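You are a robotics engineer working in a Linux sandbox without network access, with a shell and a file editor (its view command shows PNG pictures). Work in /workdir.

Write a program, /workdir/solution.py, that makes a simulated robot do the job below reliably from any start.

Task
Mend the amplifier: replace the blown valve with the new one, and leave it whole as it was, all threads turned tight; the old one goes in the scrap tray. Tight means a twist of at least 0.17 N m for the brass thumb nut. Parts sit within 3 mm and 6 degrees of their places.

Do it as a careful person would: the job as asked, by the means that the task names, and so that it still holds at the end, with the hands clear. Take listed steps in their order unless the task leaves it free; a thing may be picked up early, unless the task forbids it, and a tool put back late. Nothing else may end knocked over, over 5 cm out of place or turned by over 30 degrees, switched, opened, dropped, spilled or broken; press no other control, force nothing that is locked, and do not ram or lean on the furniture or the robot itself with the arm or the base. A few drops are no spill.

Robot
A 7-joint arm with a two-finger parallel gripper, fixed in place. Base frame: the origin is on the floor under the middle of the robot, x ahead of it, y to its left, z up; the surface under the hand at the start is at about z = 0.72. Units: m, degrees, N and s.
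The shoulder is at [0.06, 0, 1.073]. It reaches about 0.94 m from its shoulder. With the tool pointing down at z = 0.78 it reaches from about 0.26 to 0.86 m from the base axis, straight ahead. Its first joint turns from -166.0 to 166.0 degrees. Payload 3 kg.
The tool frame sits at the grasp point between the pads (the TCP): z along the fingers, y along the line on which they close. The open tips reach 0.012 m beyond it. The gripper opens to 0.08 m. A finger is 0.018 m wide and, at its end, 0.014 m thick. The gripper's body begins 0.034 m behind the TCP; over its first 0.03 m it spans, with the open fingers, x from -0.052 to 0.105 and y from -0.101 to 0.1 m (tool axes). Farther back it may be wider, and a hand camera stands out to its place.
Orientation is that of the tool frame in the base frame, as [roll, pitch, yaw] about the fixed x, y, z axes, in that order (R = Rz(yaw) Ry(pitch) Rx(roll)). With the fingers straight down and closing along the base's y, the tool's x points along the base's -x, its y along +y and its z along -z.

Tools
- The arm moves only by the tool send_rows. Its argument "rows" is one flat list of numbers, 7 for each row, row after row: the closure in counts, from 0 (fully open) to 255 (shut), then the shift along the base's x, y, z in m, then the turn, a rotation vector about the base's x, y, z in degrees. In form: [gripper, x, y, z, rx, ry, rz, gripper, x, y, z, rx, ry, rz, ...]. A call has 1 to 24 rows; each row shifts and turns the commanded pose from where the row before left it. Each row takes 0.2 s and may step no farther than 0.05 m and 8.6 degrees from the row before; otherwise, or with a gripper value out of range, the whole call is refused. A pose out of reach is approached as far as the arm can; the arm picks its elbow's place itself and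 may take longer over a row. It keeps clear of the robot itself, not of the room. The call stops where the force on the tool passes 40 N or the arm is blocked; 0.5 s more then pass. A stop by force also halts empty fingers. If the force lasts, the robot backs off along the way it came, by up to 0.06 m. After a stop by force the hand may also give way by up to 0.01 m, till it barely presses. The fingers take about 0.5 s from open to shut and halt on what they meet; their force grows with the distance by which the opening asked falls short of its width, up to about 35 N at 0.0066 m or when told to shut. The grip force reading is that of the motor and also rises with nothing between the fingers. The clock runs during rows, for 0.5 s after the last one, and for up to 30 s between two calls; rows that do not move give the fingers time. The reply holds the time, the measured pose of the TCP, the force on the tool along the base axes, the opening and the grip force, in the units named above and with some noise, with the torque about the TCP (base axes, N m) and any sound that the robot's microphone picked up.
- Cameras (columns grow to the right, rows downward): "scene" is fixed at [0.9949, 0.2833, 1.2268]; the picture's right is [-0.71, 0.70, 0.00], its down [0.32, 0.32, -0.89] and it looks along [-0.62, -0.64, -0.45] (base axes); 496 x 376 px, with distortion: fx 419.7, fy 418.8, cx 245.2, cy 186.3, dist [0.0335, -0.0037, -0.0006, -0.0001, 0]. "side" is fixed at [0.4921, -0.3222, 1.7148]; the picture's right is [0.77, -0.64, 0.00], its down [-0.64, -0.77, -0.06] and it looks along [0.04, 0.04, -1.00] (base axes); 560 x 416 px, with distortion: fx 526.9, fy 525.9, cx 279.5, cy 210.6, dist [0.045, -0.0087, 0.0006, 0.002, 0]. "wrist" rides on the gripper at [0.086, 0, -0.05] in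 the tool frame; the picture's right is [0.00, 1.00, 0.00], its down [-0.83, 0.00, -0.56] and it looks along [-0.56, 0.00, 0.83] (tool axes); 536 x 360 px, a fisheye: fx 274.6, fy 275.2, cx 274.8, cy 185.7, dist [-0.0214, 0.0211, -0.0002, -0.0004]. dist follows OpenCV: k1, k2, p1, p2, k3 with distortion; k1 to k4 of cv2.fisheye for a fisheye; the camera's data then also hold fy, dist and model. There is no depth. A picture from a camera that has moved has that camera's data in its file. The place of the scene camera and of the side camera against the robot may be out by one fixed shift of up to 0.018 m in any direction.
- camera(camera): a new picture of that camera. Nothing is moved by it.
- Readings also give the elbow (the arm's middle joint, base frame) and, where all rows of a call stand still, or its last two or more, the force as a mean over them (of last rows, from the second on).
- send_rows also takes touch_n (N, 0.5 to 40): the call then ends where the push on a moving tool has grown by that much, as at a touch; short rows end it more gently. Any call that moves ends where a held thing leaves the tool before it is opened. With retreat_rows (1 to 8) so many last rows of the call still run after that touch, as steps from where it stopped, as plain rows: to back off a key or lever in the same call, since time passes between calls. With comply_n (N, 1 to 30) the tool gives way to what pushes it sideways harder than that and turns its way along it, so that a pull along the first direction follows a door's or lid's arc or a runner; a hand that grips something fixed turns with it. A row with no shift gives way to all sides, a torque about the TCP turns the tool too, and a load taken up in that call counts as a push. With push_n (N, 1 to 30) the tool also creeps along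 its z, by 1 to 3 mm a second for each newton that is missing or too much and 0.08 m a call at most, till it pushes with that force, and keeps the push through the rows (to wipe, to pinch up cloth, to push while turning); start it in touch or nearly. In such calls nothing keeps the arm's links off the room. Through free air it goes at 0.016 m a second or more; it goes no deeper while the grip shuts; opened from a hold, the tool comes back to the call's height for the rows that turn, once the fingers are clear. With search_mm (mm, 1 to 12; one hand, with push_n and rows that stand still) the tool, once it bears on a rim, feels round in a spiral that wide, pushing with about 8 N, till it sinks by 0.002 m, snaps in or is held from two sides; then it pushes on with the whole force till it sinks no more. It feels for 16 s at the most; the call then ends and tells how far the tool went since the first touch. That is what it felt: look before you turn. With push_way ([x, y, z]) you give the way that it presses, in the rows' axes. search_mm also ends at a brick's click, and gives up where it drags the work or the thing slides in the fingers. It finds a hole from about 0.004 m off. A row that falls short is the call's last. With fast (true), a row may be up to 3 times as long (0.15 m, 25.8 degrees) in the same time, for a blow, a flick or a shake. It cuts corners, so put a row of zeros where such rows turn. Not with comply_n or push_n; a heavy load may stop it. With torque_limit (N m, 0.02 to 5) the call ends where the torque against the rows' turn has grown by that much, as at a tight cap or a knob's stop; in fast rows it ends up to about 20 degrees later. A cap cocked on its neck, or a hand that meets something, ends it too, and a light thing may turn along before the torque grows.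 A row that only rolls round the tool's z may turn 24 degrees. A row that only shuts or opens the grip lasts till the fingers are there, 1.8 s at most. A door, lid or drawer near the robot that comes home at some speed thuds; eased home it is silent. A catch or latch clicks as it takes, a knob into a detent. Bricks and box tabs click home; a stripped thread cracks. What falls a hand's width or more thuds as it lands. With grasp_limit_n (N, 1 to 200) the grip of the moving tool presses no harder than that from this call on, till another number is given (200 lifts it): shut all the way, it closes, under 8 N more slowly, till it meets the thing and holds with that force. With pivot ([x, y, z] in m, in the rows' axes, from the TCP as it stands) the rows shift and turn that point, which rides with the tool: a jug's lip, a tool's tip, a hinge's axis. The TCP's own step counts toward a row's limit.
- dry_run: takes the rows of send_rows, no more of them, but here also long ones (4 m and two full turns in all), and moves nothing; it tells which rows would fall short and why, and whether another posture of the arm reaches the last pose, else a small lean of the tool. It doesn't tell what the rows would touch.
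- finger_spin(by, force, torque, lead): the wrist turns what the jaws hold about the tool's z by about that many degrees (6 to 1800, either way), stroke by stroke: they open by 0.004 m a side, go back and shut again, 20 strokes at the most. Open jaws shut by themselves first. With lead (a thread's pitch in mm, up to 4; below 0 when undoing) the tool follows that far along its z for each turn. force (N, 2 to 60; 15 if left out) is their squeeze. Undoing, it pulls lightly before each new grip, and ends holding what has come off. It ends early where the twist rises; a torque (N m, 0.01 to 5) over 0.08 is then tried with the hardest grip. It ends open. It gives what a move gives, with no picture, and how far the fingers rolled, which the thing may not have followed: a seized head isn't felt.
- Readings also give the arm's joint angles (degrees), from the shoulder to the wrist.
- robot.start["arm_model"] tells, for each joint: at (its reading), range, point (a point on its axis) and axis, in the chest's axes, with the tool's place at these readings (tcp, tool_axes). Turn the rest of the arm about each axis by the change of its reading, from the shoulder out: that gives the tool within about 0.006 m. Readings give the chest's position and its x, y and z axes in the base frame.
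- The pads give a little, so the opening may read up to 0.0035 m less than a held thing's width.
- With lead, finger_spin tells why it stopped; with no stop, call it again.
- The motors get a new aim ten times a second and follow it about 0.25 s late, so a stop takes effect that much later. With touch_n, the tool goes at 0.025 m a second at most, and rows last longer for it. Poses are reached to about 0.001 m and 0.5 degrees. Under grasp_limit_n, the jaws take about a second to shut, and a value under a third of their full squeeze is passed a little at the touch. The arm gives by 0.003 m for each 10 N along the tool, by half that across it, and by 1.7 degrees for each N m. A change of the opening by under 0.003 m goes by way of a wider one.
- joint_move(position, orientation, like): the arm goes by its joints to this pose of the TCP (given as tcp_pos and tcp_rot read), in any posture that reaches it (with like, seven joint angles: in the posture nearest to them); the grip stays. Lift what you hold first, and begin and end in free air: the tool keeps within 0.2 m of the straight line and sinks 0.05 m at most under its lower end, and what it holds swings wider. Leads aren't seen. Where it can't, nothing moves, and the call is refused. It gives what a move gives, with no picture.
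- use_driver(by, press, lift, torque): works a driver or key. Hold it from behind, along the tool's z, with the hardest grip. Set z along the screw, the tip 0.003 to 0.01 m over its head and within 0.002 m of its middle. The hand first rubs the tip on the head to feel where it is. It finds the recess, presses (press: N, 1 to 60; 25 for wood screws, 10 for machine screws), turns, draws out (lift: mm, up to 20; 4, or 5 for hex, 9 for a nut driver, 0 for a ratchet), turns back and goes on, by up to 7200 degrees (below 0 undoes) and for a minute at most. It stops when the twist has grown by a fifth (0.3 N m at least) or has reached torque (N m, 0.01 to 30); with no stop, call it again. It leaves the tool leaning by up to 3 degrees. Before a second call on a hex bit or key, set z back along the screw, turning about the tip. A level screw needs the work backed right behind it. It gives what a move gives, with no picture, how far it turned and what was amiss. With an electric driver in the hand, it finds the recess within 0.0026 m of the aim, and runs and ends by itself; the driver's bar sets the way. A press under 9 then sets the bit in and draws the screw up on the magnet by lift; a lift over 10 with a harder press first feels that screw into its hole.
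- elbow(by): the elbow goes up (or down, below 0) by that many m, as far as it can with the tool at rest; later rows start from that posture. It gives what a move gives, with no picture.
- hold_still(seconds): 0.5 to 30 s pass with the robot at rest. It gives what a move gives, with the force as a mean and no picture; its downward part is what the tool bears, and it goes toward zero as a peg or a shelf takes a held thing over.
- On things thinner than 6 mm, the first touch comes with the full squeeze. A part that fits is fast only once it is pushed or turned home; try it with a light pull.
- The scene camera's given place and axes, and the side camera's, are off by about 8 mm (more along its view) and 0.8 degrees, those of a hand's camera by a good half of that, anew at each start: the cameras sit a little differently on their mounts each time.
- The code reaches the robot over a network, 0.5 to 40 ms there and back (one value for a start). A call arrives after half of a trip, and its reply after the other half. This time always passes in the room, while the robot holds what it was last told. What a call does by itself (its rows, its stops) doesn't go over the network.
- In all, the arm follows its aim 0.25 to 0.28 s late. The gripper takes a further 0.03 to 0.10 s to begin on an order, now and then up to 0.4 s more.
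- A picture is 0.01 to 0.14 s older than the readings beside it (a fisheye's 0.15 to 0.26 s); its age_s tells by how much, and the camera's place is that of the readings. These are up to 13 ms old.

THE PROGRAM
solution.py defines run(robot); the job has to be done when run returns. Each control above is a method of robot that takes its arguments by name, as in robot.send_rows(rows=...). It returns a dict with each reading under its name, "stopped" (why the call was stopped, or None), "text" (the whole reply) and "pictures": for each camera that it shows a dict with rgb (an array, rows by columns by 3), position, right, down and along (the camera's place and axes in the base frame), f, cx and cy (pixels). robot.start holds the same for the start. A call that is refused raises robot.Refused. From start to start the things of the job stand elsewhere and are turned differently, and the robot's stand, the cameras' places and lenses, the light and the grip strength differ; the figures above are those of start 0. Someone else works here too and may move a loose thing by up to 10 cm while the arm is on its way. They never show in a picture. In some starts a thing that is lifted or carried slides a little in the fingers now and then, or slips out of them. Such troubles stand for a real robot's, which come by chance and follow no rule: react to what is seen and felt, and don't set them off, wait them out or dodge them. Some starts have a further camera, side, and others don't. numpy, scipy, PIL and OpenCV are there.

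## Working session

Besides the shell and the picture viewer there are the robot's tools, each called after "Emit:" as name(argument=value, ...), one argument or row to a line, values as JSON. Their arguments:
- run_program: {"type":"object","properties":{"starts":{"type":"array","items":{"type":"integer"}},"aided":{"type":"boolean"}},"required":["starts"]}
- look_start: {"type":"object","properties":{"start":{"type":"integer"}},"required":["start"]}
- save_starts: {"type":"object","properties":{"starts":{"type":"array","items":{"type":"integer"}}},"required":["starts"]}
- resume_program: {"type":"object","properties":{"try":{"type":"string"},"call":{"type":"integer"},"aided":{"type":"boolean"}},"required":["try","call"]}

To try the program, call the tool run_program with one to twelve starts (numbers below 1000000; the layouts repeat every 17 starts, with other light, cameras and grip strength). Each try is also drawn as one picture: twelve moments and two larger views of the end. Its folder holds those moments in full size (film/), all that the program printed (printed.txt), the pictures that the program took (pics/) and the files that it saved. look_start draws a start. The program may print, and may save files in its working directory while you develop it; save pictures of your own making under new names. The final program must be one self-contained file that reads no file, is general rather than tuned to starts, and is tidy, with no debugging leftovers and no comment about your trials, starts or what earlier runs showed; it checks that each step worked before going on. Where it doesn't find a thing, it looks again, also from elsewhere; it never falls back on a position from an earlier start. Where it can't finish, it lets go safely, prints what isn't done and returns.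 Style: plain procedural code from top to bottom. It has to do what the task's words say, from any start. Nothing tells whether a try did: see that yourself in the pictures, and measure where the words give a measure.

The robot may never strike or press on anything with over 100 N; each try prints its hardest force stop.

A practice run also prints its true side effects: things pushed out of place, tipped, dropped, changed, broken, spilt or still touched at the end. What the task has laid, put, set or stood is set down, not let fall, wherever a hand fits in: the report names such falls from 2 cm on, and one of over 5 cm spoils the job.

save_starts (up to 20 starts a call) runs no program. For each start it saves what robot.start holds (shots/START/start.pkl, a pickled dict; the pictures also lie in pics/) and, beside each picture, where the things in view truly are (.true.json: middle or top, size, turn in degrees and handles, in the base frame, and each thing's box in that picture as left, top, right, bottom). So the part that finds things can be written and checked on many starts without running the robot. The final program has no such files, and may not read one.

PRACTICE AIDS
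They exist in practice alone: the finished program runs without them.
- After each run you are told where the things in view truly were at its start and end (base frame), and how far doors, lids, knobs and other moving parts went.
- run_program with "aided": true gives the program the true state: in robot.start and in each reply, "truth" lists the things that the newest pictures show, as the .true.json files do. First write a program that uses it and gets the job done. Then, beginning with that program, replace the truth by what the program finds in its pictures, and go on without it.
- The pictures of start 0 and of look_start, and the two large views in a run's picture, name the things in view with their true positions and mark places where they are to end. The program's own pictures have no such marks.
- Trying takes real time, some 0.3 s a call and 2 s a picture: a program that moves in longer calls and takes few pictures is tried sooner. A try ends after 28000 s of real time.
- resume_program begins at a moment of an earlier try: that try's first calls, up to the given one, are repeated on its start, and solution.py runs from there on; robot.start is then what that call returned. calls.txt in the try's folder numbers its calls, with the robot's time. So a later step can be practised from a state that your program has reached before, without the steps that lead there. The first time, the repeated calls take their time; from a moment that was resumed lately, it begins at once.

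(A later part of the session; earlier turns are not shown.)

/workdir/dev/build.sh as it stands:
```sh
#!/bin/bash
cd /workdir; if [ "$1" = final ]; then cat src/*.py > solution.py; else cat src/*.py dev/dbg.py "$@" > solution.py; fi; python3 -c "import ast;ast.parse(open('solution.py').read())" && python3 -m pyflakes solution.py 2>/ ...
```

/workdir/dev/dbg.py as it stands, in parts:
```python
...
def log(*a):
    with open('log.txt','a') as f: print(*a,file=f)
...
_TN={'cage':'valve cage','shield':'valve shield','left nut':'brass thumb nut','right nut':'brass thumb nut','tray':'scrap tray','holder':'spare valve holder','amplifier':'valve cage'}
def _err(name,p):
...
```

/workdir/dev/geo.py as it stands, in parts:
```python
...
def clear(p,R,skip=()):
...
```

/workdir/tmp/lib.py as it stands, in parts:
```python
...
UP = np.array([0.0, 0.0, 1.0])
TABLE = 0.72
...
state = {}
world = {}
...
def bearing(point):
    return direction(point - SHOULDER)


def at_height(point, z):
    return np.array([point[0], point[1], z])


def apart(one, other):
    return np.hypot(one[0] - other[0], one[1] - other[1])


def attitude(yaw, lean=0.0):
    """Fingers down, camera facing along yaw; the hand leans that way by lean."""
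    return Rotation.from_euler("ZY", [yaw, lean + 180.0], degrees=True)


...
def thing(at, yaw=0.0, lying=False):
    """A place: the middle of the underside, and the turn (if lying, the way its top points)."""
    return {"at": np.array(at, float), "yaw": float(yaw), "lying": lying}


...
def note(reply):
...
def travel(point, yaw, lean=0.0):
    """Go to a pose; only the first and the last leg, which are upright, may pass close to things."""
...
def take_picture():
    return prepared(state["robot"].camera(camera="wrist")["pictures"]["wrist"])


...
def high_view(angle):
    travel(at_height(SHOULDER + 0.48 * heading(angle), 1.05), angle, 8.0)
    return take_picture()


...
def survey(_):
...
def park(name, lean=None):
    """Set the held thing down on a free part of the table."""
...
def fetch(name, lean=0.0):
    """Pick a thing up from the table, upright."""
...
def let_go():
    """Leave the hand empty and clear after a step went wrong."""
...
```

```bash
cd /workdir; echo "### 0"; grep -E 'extra|inspect|hop|twist|regrip|top|==|END|send' runs/034_start0/log.txt | cut -c1-150 | sed -n '6,70p'; echo "### 32"; sed -n '/put_on new valve/,/put_on shield/p' runs/034_start32/log.txt | grep -v -E 'lifted|grasped|  amp' | cut -c1-190; grep -E 'twist|hop' runs/034_start32/log.txt
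```

```text
### 0
== take_off_nut left nut t37 c21 real 54
  regrip t106 c59 [-0.2 -0.1  0.1] y-60 l-30 F [-0.23, 0.1, 0.03] Tz 0.0 w 0.0232 q6 -5 
  (extra look) (0.4600 -0.2302 0.720 y74.7)
  inspect left nut True (0.4610 -0.2282 0.720 y74.7) e 1.0 0.8 tz 0.727 tilt 0
== take_off_nut right nut t143 c78 real 208
  regrip t203 c109 [-0.4  0.3  0.1] y89 l-30 F [0.1, 0.95, 0.32] Tz -0.05 w 0.0242 q6 70 
  (extra look) (0.4204 -0.3104 0.720 y88.6)
  inspect right nut True (0.4212 -0.3107 0.720 y88.6) e 1.2 0.3 tz 0.727 tilt 0
== take_off cage t237 c128 real 342
  (extra look) (0.3606 -0.4503 0.720 y-76.1)
  inspect cage True (0.3620 -0.4502 0.720 y-76.8) e 1.0 0.8 tz 0.764 tilt 0
== take_off shield t274 c148 real 398
   send t293 c161 [ 0.5807 -0.1953  0.837 ] y-31 l-1 F [-0.2, -0.3, -1.1] Tz -0.02 w 0.03 q6 35 ['heard: pop']
  (extra look) (0.4401 -0.1297 0.720 y-31.2)
  inspect shield False False False
== scrap blown valve t316 c175 real 453
   send t332 c183 [ 0.5808 -0.1949  0.8331] y-106 l-0 F [0.9, -0.2, 0.4] Tz -0.02 w 0.0213 q6 44 ['heard: pop']
== put_on new valve t349 c191 real 500
   send t392 c217 [ 0.5813 -0.1958  0.8124] y-106 l0 F [-0.9, -1.0, 1.4] Tz 0.03 w 0.0213 q6 40 ['heard: snap', 'row 24: touch']
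   hop True x 0.4 y 0.2 z -0.5 [-0.9, -1.0, 1.4] [-0.03, -0.01, 0.03]
  top 0.0
== put_on shield t402 c224 real 572
   send t436 c242 [ 0.5809 -0.1955  0.8173] y-31 l0 F [-0.1, -0.6, -3.3] Tz -0.01 w 0.0298 q6 35 ['heard: snap', 'row 18: touch']
   hop True x -0.2 y -0.8 z 0.1 [-0.1, -0.6, -3.3] [0.0, -0.06, -0.01]
  top -0.4
== put_on cage t445 c249 real 628
   hop True x -0.1 y 0.3 z 0.6 [-0.7, -0.9, -3.0] [0.01, 0.0, 0.02]
  top -0.0
== put_on_nut left nut t502 c283 real 705
   hop True x -0.7 y 0.1 z 13.3 [0.1, 1.3, -0.9] [0.0, 0.01, -0.03]
   send t552 c308 [ 0.5655 -0.1351  0.7925] y-60 l-30 F [0.33, -0.42, 4.12] Tz -0.02 w 0.0229 q6 -6 ['the tool went since the first touch: [-0.0001, -
  regrip t621 c346 [-0.6  0.6 -0.5] y-29 l-30 F [-1.37, 1.45, -0.42] Tz 0.13 w 0.0234 q6 -25 
  twist True [0.17, 0.43, 0.27, 0.27]
== put_on_nut right nut t630 c354 real 883
   hop True x 0.1 y -0.6 z 13.6 [-0.5, 0.0, 0.1] [0.02, 0.03, -0.03]
   send t667 c376 [ 0.6163 -0.3393  0.7928] y88 l-30 F [-0.39, 1.86, 3.12] Tz 0.01 w 0.0242 q6 70 ['the tool went since the first touch: [-0.0005, 0.0
  regrip t733 c411 [-0.4 -0.6  0.2] y97 l-30 F [-2.47, 0.51, 1.22] Tz -0.03 w 0.0236 q6 73 
  twist True [-0.01, 0.18, 0.31, 0.37, 0.4]
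END t 747.5 real 1046
### 32
== put_on new valve t371 c206 real 528
== stand_up new valve t374 c208 real 531
  confirm new valve w031 0.16 near 0.29 at 0.0 e -1.1 3.6 tz 0.731 tilt 90 
  release (0.5590 0.3294 0.720 y129.9 L) t412 c230 [ 0.   0.  -0.6] y130 l0 F [-0.5, 0.1, 0.1] Tz 0.01 w 0.021 q6 25 ['row 3: touch']
== find new valve t415 c232 real 587
  cand new valve w033 0.65(0.5564 0.3309 0.720 y132.0 L) 0.39(0.5455 0.3324 0.720 y0.0) 0.28(0.6343 0.2881 0.720 y93.0 L)
  inspect new valve True (0.5564 0.3309 0.720 y312.0 L) e -0.6 -0.1 tz 0.731 tilt 90
== stand_up new valve t423 c236 real 595
  confirm new valve w034 0.28 near 0.36 at 1.5 e -0.6 -0.1 tz 0.731 tilt 90 
  release (0.5607 0.3100 0.720 y123.7 L) t459 c254 [0.  0.  0.1] y124 l0 F [0.5, 0.3, -0.4] Tz 0.02 w 0.0209 q6 24 ['row 3: touch']
== find new valve t461 c256 real 642
  cand new valve w036 0.64(0.5596 0.3120 0.720 y123.0 L) 0.39(0.5547 0.3010 0.720 y0.0) 0.38(0.5460 0.3947 0.720 y93.0 L)
  inspect new valve True (0.5596 0.3120 0.720 y303.0 L) e -1.4 2.0 tz 0.731 tilt 90
== stand_up new valve t469 c260 real 651
  confirm new valve w037 0.22 near 0.25 at 1.5 e -1.4 2.0 tz 0.731 tilt 90 
  release (0.5607 0.3090 0.720 y122.0 L) t508 c281 [ 0.   0.  -0.3] y122 l-0 F [0.1, 0.4, 0.8] Tz 0.02 w 0.0212 q6 24 ['row 2: touch']
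== find new valve t510 c283 real 702
  cand new valve w039 0.62(0.5689 0.3120 0.720 y132.0 L) 0.37(0.5547 0.3105 0.720 y0.0) 0.25(0.5381 0.2247 0.720 y27.0 L)
  inspect new valve True (0.5689 0.3120 0.720 y312.0 L) e 8.9 1.0 tz 0.731 tilt 90
!! put_on:new valve: the new valve does not stand t518 c287 [0.5548 0.2954 0.8439] y67 l0 F [-0.02, -0.06, 0.17] Tz -0.03 w 0.044 q6 34 
let_go t518 c287 [0.5548 0.2954 0.8439] y67 l0 F [-0.02, -0.06, 0.17] Tz -0.03 w 0.044 q6 34 
== put_on new valve t521 c289 real 714
== stand_up new valve t524 c291 real 717
  confirm new valve w041 0.07 near 0.24 at 7.5 e 8.9 1.0 tz 0.731 tilt 90 
!! put_on:new valve/stand_up:new valve/grasp:new valve/confirm:new valve: the new valve is not where it was t527 c293 [0.5774 0.3033 0.7817] y-48 l-0 F [0.1, 0.09, -0.95] Tz 0.0 w 0.044 q6 3
let_go t527 c293 [0.5774 0.3033 0.7817] y-48 l-0 F [0.1, 0.09, -0.95] Tz 0.0 w 0.044 q6 32 
== put_on new valve t531 c295 real 724
== find new valve t534 c297 real 727
  cand new valve w044 0.64(0.5625 0.3105 0.720 y126.0 L) 0.36(0.5719 0.3158 0.720 y30.0 L) 0.34(0.5629 0.3075 0.720 y0.0)
  inspect new valve True (0.5625 0.3105 0.720 y126.0 L) e 2.5 -0.5 tz 0.731 tilt 90
== stand_up new valve t539 c301 real 734
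  confirm new valve w045 0.25 near 0.38 at 1.5 e 2.5 -0.5 tz 0.731 tilt 90 
  release (0.5396 0.3098 0.720 y216.2) t573 c319 [ 0.   0.  -1.1] y217 l-42 F [0.0, 0.6, 0.6] Tz 0.0 w 0.021 q6 92 ['row 5: touch']
== find new valve t576 c321 real 781
  cand new valve w047 0.76(0.5396 0.3098 0.720 y0.0) 0.45(0.5526 0.3056 0.720 y171.0 L) 0.39(0.5381 0.3248 0.720 y90.0 L)
  inspect new valve True (0.5395 0.3101 0.720 y216.2) e -0.5 1.1 tz 0.748 tilt 0
  confirm new valve w048 0.28 near 0.33 at 1.5 e -0.5 1.1 tz 0.748 tilt 0 
  confirm amplifier w049 0.68 near 0.71 at 1.5 e -0.8 -30.3 y0.2 held e -1.1 0.2 tz 0.837 tilt 0 foot z 0.809
   hop False x 0.3 y 1.0 z -0.9 [-3.3, -0.4, 12.6] [-0.05, 0.06, -0.03]
  release (0.7108 0.4151 0.769 y271.2) t639 c353 [ 1.   0.2 -0.9] y-59 l-0 F [-3.3, -0.4, 12.6] Tz -0.03 w 0.0212 q6 59 
  top 0.0
== put_on shield t649 c360 real 874
   hop False x 0.3 y 1.0 z -0.9 [-3.3, -0.4, 12.6] [-0.05, 0.06, -0.03]
   hop True x 0.1 y -0.1 z -0.1 [-0.3, 2.4, -1.1] [0.06, 0.03, 0.02]
   hop True x 0.1 y -0.2 z 0.4 [0.1, 1.0, -0.6] [-0.08, -0.05, 0.02]
   hop True x 1.0 y -0.7 z 13.9 [-0.2, -0.3, 1.0] [-0.02, 0.01, 0.01]
  twist True [0.04, 0.2, 0.3, 0.3, 0.42]
   hop True x 0.1 y -0.4 z 6.2 [-0.1, -0.1, -2.4] [0.05, -0.02, 0.0]
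  twist True [0.16, 0.25, 0.5, 0.45]
```

```bash
cd /workdir; grep -c snap runs/034_start32/log.txt; grep -E 'heard' runs/034_start32/log.txt | cut -c1-150
cat > dev/x1.py <<'E'
EXTRA=False
def _all(tag):
    take_picture(); T=state['truth']; out=[]
    for t in T:
        c=t.get('centre')
        if c is None or t['name'] in ('tall output valve','brass thumb nut','valve shield','blown valve','valve cage') or t['name']==_TN.get(state.get('held'),state.get('held')): continue
        o=state.setdefault('seen',{}).get(t['name'])
        if o is not None and apart(o,c)>.004 and t['name']!='new valve': out.append('MOVED %s %s->%s'%(t['name'],o,c))
        state['seen'][t['name']]=c
    if 'held' in state: f=state['tcp']+state['turn'].apply(state['foot']); out.append(tag+' '+_err(state['held'],thing(f))+' want %.3f'%(f[2]+.028))
    if out: log('   ',*out)
_sd=set_down
def set_down(name,place,yaw,lean):
    goal=place['at']-attitude(yaw,lean).apply(state['foot']); travel(goal+.04*UP,yaw,lean); _all('arrive'); _sd(name,place,yaw,lean)
def run(robot):
    state.clear(); world.clear(); state.update(robot=robot,closure=0.0,mount=np.zeros(6),unsure=set(),fitted={"left nut","right nut","cage","shield","blown valve"}); note(robot.start)
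    survey('parts'); home=world['new valve']['at'].copy()
    for k in range(6):
        try:
            fetch('new valve'); _all('lifted')
            travel(at_height(state['tcp'],.9),state['yaw']); 
            world['ghost shield']=thing(at_height(state['tcp'],TABLE)+(0,0,-.055)); park('new valve'); del world['ghost shield']
        except Trouble as e:
            world.pop('ghost shield',None); let_go()
        if state['reply']['t']>210: break
    high_view(bearing(world['amplifier']['at'])); _all('end')
E
dev/build.sh dev/x1.py
```

```text
2
   send t300 c164 [0.7106 0.4157 0.8171] y-44 l-0 F [-0.13, 0.28, 0.35] Tz 0.05 w 0.0299 q6 60 ['heard: pop']
  grasped t300 c164 [-0.   0.2  0.1] y-44 l-0 F [-0.13, 0.28, 0.35] Tz 0.05 w 0.0299 q6 60 ['heard: pop']
   send t347 c193 [0.7102 0.4155 0.8339] y-59 l-10 F [-0.2, -0.1, 0.3] Tz -0.01 w 0.0211 q6 61 ['heard: pop']
   send t688 c383 [0.7104 0.4156 0.817 ] y-44 l0 F [-0.3, 2.4, -1.1] Tz 0.02 w 0.0299 q6 58 ['heard: snap', 'row 19: touch']
  release (0.7105 0.4156 0.768 y271.1) t688 c383 [ 0.  -0.2 -0.1] y-44 l0 F [-0.3, 2.4, -1.1] Tz 0.02 w 0.0299 q6 58 ['heard: snap', 'row 19: touch']
```

Emit:
run_program(
  starts=[28,49,50,51,52,53,54,55,56,57,58,59],
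  aided=true,
)

```text
start 28: the program ran to its end; ended at 233 s after 196 calls; force stops 0; side effects: none; picture: runs/035_start28/film.png
truly, at the start (base frame, m): practice amplifier middle [0.546, 0.374, 0.775], turned -105.0 degrees; valve cage middle [0.517, 0.382, 0.812], turned -105.0 degrees; tall output valve middle [0.516, 0.378, 0.807], turned -105.0 degrees; tall output valve middle [0.505, 0.339, 0.807], turned -105.0 degrees; new valve middle [0.375, 0.462, 0.748], turned -67.0 degrees; valve shield middle [0.528, 0.424, 0.799], turned -105.0 degrees; brass thumb nut middle [0.545, 0.484, 0.777], turned -105.0 degrees; brass thumb nut middle [0.489, 0.28, 0.777], turned -105.0 degrees; scrap tray top [0.823, 0.276, 0.724], turned -104.0 degrees
truly, at the end (base frame, m): practice amplifier middle [0.546, 0.374, 0.775], turned -105.0 degrees; valve cage middle [0.517, 0.382, 0.812], turned -105.0 degrees; tall output valve middle [0.516, 0.378, 0.807], turned -105.0 degrees; tall output valve middle [0.505, 0.339, 0.807], turned -105.0 degrees; new valve middle [0.42, 0.449, 0.748], turned -63.0 degrees; valve shield middle [0.528, 0.424, 0.799], turned -105.0 degrees; brass thumb nut middle [0.545, 0.484, 0.777], turned -105.0 degrees; brass thumb nut middle [0.489, 0.28, 0.777], turned -105.0 degrees; scrap tray top [0.823, 0.276, 0.724], turned -104.0 degrees; spare valve holder middle [0.467, 0.581, 0.733], turned -61.0 degrees

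start 49: the program ran to its end; ended at 242 s after 184 calls; force stops 0; side effects: none; picture: runs/035_start49/film.png
truly, at the start (base frame, m): practice amplifier middle [0.743, 0.371, 0.775], turned -89.0 degrees; valve cage middle [0.713, 0.371, 0.812], turned -89.0 degrees; tall output valve middle [0.713, 0.367, 0.807], turned -89.0 degrees; tall output valve middle [0.713, 0.327, 0.807], turned -89.0 degrees; new valve middle [0.585, 0.434, 0.731], turned -136.0 degrees; valve shield middle [0.712, 0.415, 0.799], turned -89.0 degrees; brass thumb nut middle [0.711, 0.477, 0.777], turned -89.0 degrees; brass thumb nut middle [0.714, 0.265, 0.777], turned -89.0 degrees; blown valve middle [0.712, 0.415, 0.797], turned -89.0 degrees; scrap tray top [0.89, 0.138, 0.724], turned -43.0 degrees
truly, at the end (base frame, m): practice amplifier middle [0.743, 0.371, 0.775], turned -89.0 degrees; valve cage middle [0.713, 0.371, 0.812], turned -89.0 degrees; tall output valve middle [0.713, 0.367, 0.807], turned -89.0 degrees; tall output valve middle [0.713, 0.327, 0.807], turned -89.0 degrees; new valve middle [0.6, 0.211, 0.748], turned 84.0 degrees; valve shield middle [0.712, 0.415, 0.799], turned -89.0 degrees; brass thumb nut middle [0.711, 0.477, 0.777], turned -89.0 degrees; brass thumb nut middle [0.714, 0.265, 0.777], turned -89.0 degrees; blown valve middle [0.712, 0.415, 0.797], turned -89.0 degrees; scrap tray top [0.89, 0.138, 0.724], turned -43.0 degrees; spare valve holder middle [0.521, 0.491, 0.733], turned -46.0 degrees

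start 50: the program ran to its end; ended at 214 s after 177 calls; force stops 0; side effects: none; picture: runs/035_start50/film.png
truly, at the start (base frame, m): practice amplifier middle [0.614, 0.291, 0.775], turned -23.0 degrees; valve cage middle [0.602, 0.264, 0.812], turned -23.0 degrees; tall output valve middle [0.606, 0.262, 0.807], turned -23.0 degrees; tall output valve middle [0.643, 0.246, 0.807], turned -23.0 degrees; new valve middle [0.676, 0.485, 0.748], turned -35.0 degrees; valve shield middle [0.562, 0.281, 0.799], turned -23.0 degrees; brass thumb nut middle [0.505, 0.306, 0.777], turned -23.0 degrees; brass thumb nut middle [0.7, 0.222, 0.777], turned -23.0 degrees; blown valve middle [0.562, 0.281, 0.797], turned -23.0 degrees; scrap tray top [0.861, 0.194, 0.724], turned -47.0 degrees
truly, at the end (base frame, m): practice amplifier middle [0.614, 0.291, 0.775], turned -23.0 degrees; valve cage middle [0.602, 0.264, 0.812], turned -23.0 degrees; tall output valve middle [0.606, 0.262, 0.807], turned -23.0 degrees; tall output valve middle [0.643, 0.246, 0.807], turned -23.0 degrees; new valve middle [0.519, 0.17, 0.748], turned 10.0 degrees; valve shield middle [0.562, 0.281, 0.799], turned -23.0 degrees; brass thumb nut middle [0.505, 0.306, 0.777], turned -23.0 degrees; brass thumb nut middle [0.7, 0.222, 0.777], turned -23.0 degrees; blown valve middle [0.562, 0.281, 0.797], turned -23.0 degrees; scrap tray top [0.861, 0.194, 0.724], turned -47.0 degrees

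start 51: the program ran to its end; ended at 240 s after 197 calls; force stops 0; side effects: none; picture: runs/035_start51/film.png
truly, at the start (base frame, m): practice amplifier middle [0.621, -0.231, 0.775], turned -76.0 degrees; valve cage middle [0.592, -0.238, 0.812], turned -76.0 degrees; tall output valve middle [0.593, -0.242, 0.807], turned -76.0 degrees; tall output valve middle [0.602, -0.281, 0.807], turned -76.0 degrees; new valve middle [0.684, -0.026, 0.748], turned -18.0 degrees; valve shield middle [0.581, -0.195, 0.799], turned -76.0 degrees; brass thumb nut middle [0.566, -0.135, 0.777], turned -76.0 degrees; brass thumb nut middle [0.617, -0.341, 0.777], turned -76.0 degrees; blown valve middle [0.581, -0.195, 0.797], turned -76.0 degrees; scrap tray top [0.587, -0.485, 0.724], turned 3.0 degrees; spare valve holder middle [0.594, -0.017, 0.733], turned -74.0 degrees
truly, at the end (base frame, m): practice amplifier middle [0.621, -0.231, 0.775], turned -76.0 degrees; valve cage middle [0.592, -0.238, 0.812], turned -76.0 degrees; tall output valve middle [0.593, -0.242, 0.807], turned -76.0 degrees; tall output valve middle [0.602, -0.281, 0.807], turned -76.0 degrees; new valve middle [0.42, -0.31, 0.748], turned -17.0 degrees; valve shield middle [0.581, -0.195, 0.799], turned -76.0 degrees; brass thumb nut middle [0.566, -0.135, 0.777], turned -76.0 degrees; brass thumb nut middle [0.617, -0.341, 0.777], turned -76.0 degrees; blown valve middle [0.581, -0.195, 0.797], turned -76.0 degrees; scrap tray top [0.587, -0.485, 0.724], turned 3.0 degrees; spare valve holder middle [0.594, -0.017, 0.733], turned -74.0 degrees; boom microphone middle [0.83, -0.47, 1.007], turned 90.0 degrees; scrap tray middle [0.587, -0.485, 0.734], turned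 3.0 degrees

start 52: the program ran to its end; ended at 221 s after 181 calls; force stops 0; side effects: none; picture: runs/035_start52/film.png
truly, at the start (base frame, m): practice amplifier middle [0.491, 0.389, 0.775], turned 2.0 degrees; valve cage middle [0.492, 0.359, 0.812], turned 2.0 degrees; tall output valve middle [0.496, 0.359, 0.807], turned 2.0 degrees; tall output valve middle [0.536, 0.36, 0.807], turned 2.0 degrees; new valve middle [0.721, 0.44, 0.748], turned 66.0 degrees; valve shield middle [0.448, 0.357, 0.799], turned 2.0 degrees; brass thumb nut middle [0.387, 0.355, 0.777], turned 2.0 degrees; brass thumb nut middle [0.598, 0.362, 0.777], turned 2.0 degrees; blown valve middle [0.448, 0.357, 0.797], turned 2.0 degrees; scrap tray top [0.766, 0.297, 0.724], turned -30.0 degrees
truly, at the end (base frame, m): practice amplifier middle [0.491, 0.389, 0.775], turned 2.0 degrees; valve cage middle [0.492, 0.359, 0.812], turned 2.0 degrees; tall output valve middle [0.496, 0.359, 0.807], turned 2.0 degrees; tall output valve middle [0.536, 0.36, 0.807], turned 2.0 degrees; new valve middle [0.481, 0.231, 0.748], turned 157.0 degrees; valve shield middle [0.448, 0.357, 0.799], turned 2.0 degrees; brass thumb nut middle [0.387, 0.355, 0.777], turned 2.0 degrees; brass thumb nut middle [0.598, 0.362, 0.777], turned 2.0 degrees; blown valve middle [0.448, 0.357, 0.797], turned 2.0 degrees; scrap tray top [0.766, 0.297, 0.724], turned -30.0 degrees; spare valve holder middle [0.369, 0.598, 0.733], turned -42.0 degrees

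start 53: the program ran to its end; ended at 221 s after 179 calls; force stops 0; side effects: none; picture: runs/035_start53/film.png
truly, at the start (base frame, m): practice amplifier middle [0.643, 0.285, 0.775], turned -87.0 degrees; valve cage middle [0.614, 0.284, 0.812], turned -87.0 degrees; tall output valve middle [0.614, 0.28, 0.807], turned -87.0 degrees; tall output valve middle [0.616, 0.24, 0.807], turned -87.0 degrees; new valve middle [0.512, 0.535, 0.748], turned -131.0 degrees; valve shield middle [0.611, 0.328, 0.799], turned -87.0 degrees; brass thumb nut middle [0.607, 0.389, 0.777], turned -87.0 degrees; brass thumb nut middle [0.62, 0.178, 0.777], turned -87.0 degrees; scrap tray top [0.856, 0.124, 0.724], turned -31.0 degrees
truly, at the end (base frame, m): practice amplifier middle [0.643, 0.285, 0.775], turned -87.0 degrees; valve cage middle [0.614, 0.284, 0.812], turned -87.0 degrees; tall output valve middle [0.614, 0.28, 0.807], turned -87.0 degrees; tall output valve middle [0.616, 0.24, 0.807], turned -87.0 degrees; new valve middle [0.501, 0.33, 0.748], turned -132.0 degrees; valve shield middle [0.611, 0.328, 0.799], turned -87.0 degrees; brass thumb nut middle [0.607, 0.389, 0.777], turned -87.0 degrees; brass thumb nut middle [0.62, 0.178, 0.777], turned -87.0 degrees; scrap tray top [0.856, 0.124, 0.724], turned -31.0 degrees; spare valve holder middle [0.426, 0.438, 0.733], turned -16.0 degrees; boom microphone middle [0.919, 0.325, 1.007], turned 135.0 degrees

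start 54: the program ran to its end; ended at 243 s after 192 calls; force stops 0; side effects: none; picture: runs/035_start54/film.png
truly, at the start (base frame, m): practice amplifier middle [0.578, 0.512, 0.775], turned -58.0 degrees; valve cage middle [0.552, 0.496, 0.812], turned -58.0 degrees; tall output valve middle [0.554, 0.493, 0.807], turned -58.0 degrees; tall output valve middle [0.575, 0.459, 0.807], turned -58.0 degrees; new valve middle [0.381, 0.616, 0.748], turned 160.0 degrees; valve shield middle [0.529, 0.534, 0.799], turned -58.0 degrees; brass thumb nut middle [0.497, 0.587, 0.777], turned -58.0 degrees; brass thumb nut middle [0.608, 0.406, 0.777], turned -58.0 degrees; blown valve middle [0.529, 0.534, 0.797], turned -58.0 degrees; scrap tray top [0.706, 0.271, 0.724], turned -51.0 degrees
truly, at the end (base frame, m): practice amplifier middle [0.578, 0.512, 0.775], turned -58.0 degrees; valve cage middle [0.552, 0.496, 0.812], turned -58.0 degrees; tall output valve middle [0.554, 0.493, 0.807], turned -58.0 degrees; tall output valve middle [0.575, 0.459, 0.807], turned -58.0 degrees; new valve middle [0.4, 0.47, 0.748], turned -155.0 degrees; valve shield middle [0.529, 0.534, 0.799], turned -58.0 degrees; brass thumb nut middle [0.497, 0.587, 0.777], turned -58.0 degrees; brass thumb nut middle [0.608, 0.406, 0.777], turned -58.0 degrees; blown valve middle [0.529, 0.534, 0.797], turned -58.0 degrees; scrap tray top [0.706, 0.271, 0.724], turned -51.0 degrees; boom microphone middle [0.778, 0.467, 1.007], turned 135.0 degrees

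start 55: the program ran to its end; ended at 228 s after 196 calls; force stops 0; side effects: none; picture: runs/035_start55/film.png
truly, at the start (base frame, m): practice amplifier middle [0.684, 0.334, 0.775], turned -86.0 degrees; valve cage middle [0.654, 0.332, 0.812], turned -86.0 degrees; tall output valve middle [0.654, 0.328, 0.807], turned -86.0 degrees; tall output valve middle [0.657, 0.289, 0.807], turned -86.0 degrees; new valve middle [0.486, 0.496, 0.756], turned -24.0 degrees; valve shield middle [0.651, 0.376, 0.799], turned -86.0 degrees; brass thumb nut middle [0.647, 0.438, 0.777], turned -86.0 degrees; brass thumb nut middle [0.661, 0.227, 0.777], turned -86.0 degrees; scrap tray top [0.851, 0.13, 0.724], turned -67.0 degrees
truly, at the end (base frame, m): practice amplifier middle [0.684, 0.334, 0.775], turned -86.0 degrees; valve cage middle [0.654, 0.332, 0.812], turned -86.0 degrees; tall output valve middle [0.654, 0.328, 0.807], turned -86.0 degrees; tall output valve middle [0.657, 0.289, 0.807], turned -86.0 degrees; new valve middle [0.54, 0.231, 0.748], turned 24.0 degrees; valve shield middle [0.651, 0.376, 0.799], turned -86.0 degrees; brass thumb nut middle [0.647, 0.438, 0.777], turned -86.0 degrees; brass thumb nut middle [0.661, 0.227, 0.777], turned -86.0 degrees; scrap tray top [0.851, 0.13, 0.724], turned -67.0 degrees; spare valve holder middle [0.456, 0.524, 0.733], turned -68.0 degrees

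start 56: the program ran to its end; ended at 221 s after 180 calls; force stops 0; side effects: none; picture: runs/035_start56/film.png
truly, at the start (base frame, m): practice amplifier middle [0.134, -0.497, 0.775], turned -115.0 degrees; valve cage middle [0.107, -0.484, 0.812], turned -115.0 degrees; tall output valve middle [0.105, -0.488, 0.807], turned -115.0 degrees; tall output valve middle [0.089, -0.524, 0.807], turned -115.0 degrees; new valve middle [0.339, -0.613, 0.748], turned -21.0 degrees; valve shield middle [0.126, -0.444, 0.799], turned -115.0 degrees; brass thumb nut middle [0.152, -0.388, 0.777], turned -115.0 degrees; brass thumb nut middle [0.062, -0.58, 0.777], turned -115.0 degrees; blown valve middle [0.126, -0.444, 0.797], turned -115.0 degrees; scrap tray top [0.293, -0.715, 0.724], turned -59.0 degrees
truly, at the end (base frame, m): practice amplifier middle [0.134, -0.497, 0.775], turned -115.0 degrees; valve cage middle [0.107, -0.484, 0.812], turned -115.0 degrees; tall output valve middle [0.105, -0.488, 0.807], turned -115.0 degrees; tall output valve middle [0.089, -0.524, 0.807], turned -115.0 degrees; new valve middle [-0.019, -0.452, 0.748], turned -22.0 degrees; valve shield middle [0.126, -0.444, 0.799], turned -115.0 degrees; brass thumb nut middle [0.152, -0.388, 0.777], turned -115.0 degrees; brass thumb nut middle [0.062, -0.58, 0.777], turned -115.0 degrees; blown valve middle [0.126, -0.444, 0.797], turned -115.0 degrees; scrap tray top [0.293, -0.715, 0.724], turned -59.0 degrees; boom microphone middle [0.255, -0.849, 1.007], turned 45.0 degrees; scrap tray middle [0.293, -0.715, 0.734], turned -59.0 degrees

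start 57: the program ran to its end; ended at 213 s after 172 calls; force stops 0; side effects: none; picture: runs/035_start57/film.png
truly, at the start (base frame, m): practice amplifier middle [0.667, 0.267, 0.775], turned -46.0 degrees; valve cage middle [0.646, 0.246, 0.812], turned -46.0 degrees; tall output valve middle [0.649, 0.243, 0.807], turned -46.0 degrees; tall output valve middle [0.677, 0.215, 0.807], turned -46.0 degrees; new valve middle [0.535, 0.415, 0.748], turned 79.0 degrees; valve shield middle [0.615, 0.278, 0.799], turned -46.0 degrees; brass thumb nut middle [0.572, 0.322, 0.777], turned -46.0 degrees; brass thumb nut middle [0.72, 0.17, 0.777], turned -46.0 degrees; blown valve middle [0.615, 0.278, 0.797], turned -46.0 degrees; scrap tray top [0.871, 0.094, 0.724], turned -43.0 degrees
truly, at the end (base frame, m): practice amplifier middle [0.667, 0.267, 0.775], turned -46.0 degrees; valve cage middle [0.646, 0.246, 0.812], turned -46.0 degrees; tall output valve middle [0.649, 0.243, 0.807], turned -46.0 degrees; tall output valve middle [0.677, 0.215, 0.807], turned -46.0 degrees; new valve middle [0.54, 0.189, 0.748], turned 80.0 degrees; valve shield middle [0.615, 0.278, 0.799], turned -46.0 degrees; brass thumb nut middle [0.572, 0.322, 0.777], turned -46.0 degrees; brass thumb nut middle [0.72, 0.17, 0.777], turned -46.0 degrees; blown valve middle [0.615, 0.278, 0.797], turned -46.0 degrees; scrap tray top [0.871, 0.094, 0.724], turned -43.0 degrees; spare valve holder middle [0.468, 0.468, 0.733], turned -35.0 degrees

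start 58: the program ran to its end; ended at 221 s after 181 calls; force stops 0; side effects: none; picture: runs/035_start58/film.png
truly, at the start (base frame, m): practice amplifier middle [0.719, -0.107, 0.775], turned -106.0 degrees; valve cage middle [0.69, -0.099, 0.812], turned -106.0 degrees; tall output valve middle [0.689, -0.103, 0.807], turned -106.0 degrees; tall output valve middle [0.678, -0.142, 0.807], turned -106.0 degrees; new valve middle [0.581, 0.189, 0.731], turned -176.0 degrees; valve shield middle [0.702, -0.057, 0.799], turned -106.0 degrees; brass thumb nut middle [0.718, 0.003, 0.777], turned -106.0 degrees; brass thumb nut middle [0.661, -0.201, 0.777], turned -106.0 degrees; scrap tray top [0.663, -0.347, 0.724], turned -84.0 degrees
truly, at the end (base frame, m): practice amplifier middle [0.719, -0.107, 0.775], turned -106.0 degrees; valve cage middle [0.69, -0.099, 0.812], turned -106.0 degrees; tall output valve middle [0.689, -0.103, 0.807], turned -106.0 degrees; tall output valve middle [0.678, -0.142, 0.807], turned -106.0 degrees; new valve middle [0.559, -0.09, 0.748], turned 55.0 degrees; valve shield middle [0.702, -0.057, 0.799], turned -106.0 degrees; brass thumb nut middle [0.718, 0.003, 0.777], turned -106.0 degrees; brass thumb nut middle [0.661, -0.201, 0.777], turned -106.0 degrees; scrap tray top [0.663, -0.347, 0.724], turned -84.0 degrees; spare valve holder middle [0.61, 0.107, 0.733], turned -87.0 degrees; boom microphone middle [0.83, -0.32, 1.007], turned 90.0 degrees; scrap tray middle [0.663, -0.347, 0.734], turned -84.0 degrees

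start 59: the program ran to its end; ended at 232 s after 195 calls; force stops 0; side effects: none; picture: runs/035_start59/film.png
truly, at the start (base frame, m): practice amplifier middle [0.663, -0.173, 0.775], turned -134.0 degrees; valve cage middle [0.641, -0.152, 0.812], turned -134.0 degrees; tall output valve middle [0.639, -0.155, 0.807], turned -134.0 degrees; tall output valve middle [0.611, -0.184, 0.807], turned -134.0 degrees; new valve middle [0.677, 0.071, 0.748], turned -116.0 degrees; valve shield middle [0.672, -0.121, 0.799], turned -134.0 degrees; brass thumb nut middle [0.715, -0.076, 0.777], turned -134.0 degrees; brass thumb nut middle [0.568, -0.228, 0.777], turned -134.0 degrees; scrap tray top [0.672, -0.457, 0.724], turned 57.0 degrees
truly, at the end (base frame, m): practice amplifier middle [0.663, -0.173, 0.775], turned -134.0 degrees; valve cage middle [0.641, -0.152, 0.812], turned -134.0 degrees; tall output valve middle [0.639, -0.155, 0.807], turned -134.0 degrees; tall output valve middle [0.611, -0.184, 0.807], turned -134.0 degrees; new valve middle [0.479, -0.15, 0.748], turned -115.0 degrees; valve shield middle [0.672, -0.121, 0.799], turned -134.0 degrees; brass thumb nut middle [0.715, -0.076, 0.777], turned -134.0 degrees; brass thumb nut middle [0.568, -0.228, 0.777], turned -134.0 degrees; scrap tray top [0.672, -0.457, 0.724], turned 57.0 degrees; spare valve holder middle [0.6, 0.053, 0.733], turned -95.0 degrees; boom microphone middle [0.83, -0.42, 1.007], turned 90.0 degrees
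```

```bash
cd /workdir; wc -l src/*.py dev/*.py; cat dev/build.sh
```

```text
    58 src/a_head.py
   259 src/b_motion.py
   106 src/c_camera.py
   209 src/d_fit.py
   141 src/e_find.py
   221 src/f_handle.py
   209 src/g_steps.py
    45 dev/cam.py
    15 dev/data.py
    96 dev/dbg.py
    17 dev/e1.py
    40 dev/e10.py
    28 dev/e11.py
    28 dev/e12.py
    21 dev/e13.py
    22 dev/e14.py
    27 dev/e15.py
    24 dev/e16.py
    14 dev/e17.py
    42 dev/e18.py
    23 dev/e19.py
    13 dev/e2.py
    47 dev/e20.py
    28 dev/e21.py
    27 dev/e22.py
    13 dev/e23.py
    30 dev/e24.py
    25 dev/e3.py
    20 dev/e4.py
    21 dev/e5.py
    28 dev/e6.py
    19 dev/e7.py
    50 dev/e8.py
    32 dev/e9.py
    33 dev/geo.py
     8 dev/lay.py
    55 dev/lib0.py
    15 dev/mont.py
    19 dev/plan_map.py
    26 dev/x1.py
  2154 total
#!/bin/bash
cd /workdir; if [ "$1" = final ]; then cat src/*.py > solution.py; else cat src/*.py dev/dbg.py "$@" > solution.py; fi; python3 -c "import ast;ast.parse(open('solution.py').read())" && python3 -m pyflakes solution.py 2>/dev/null | head
```

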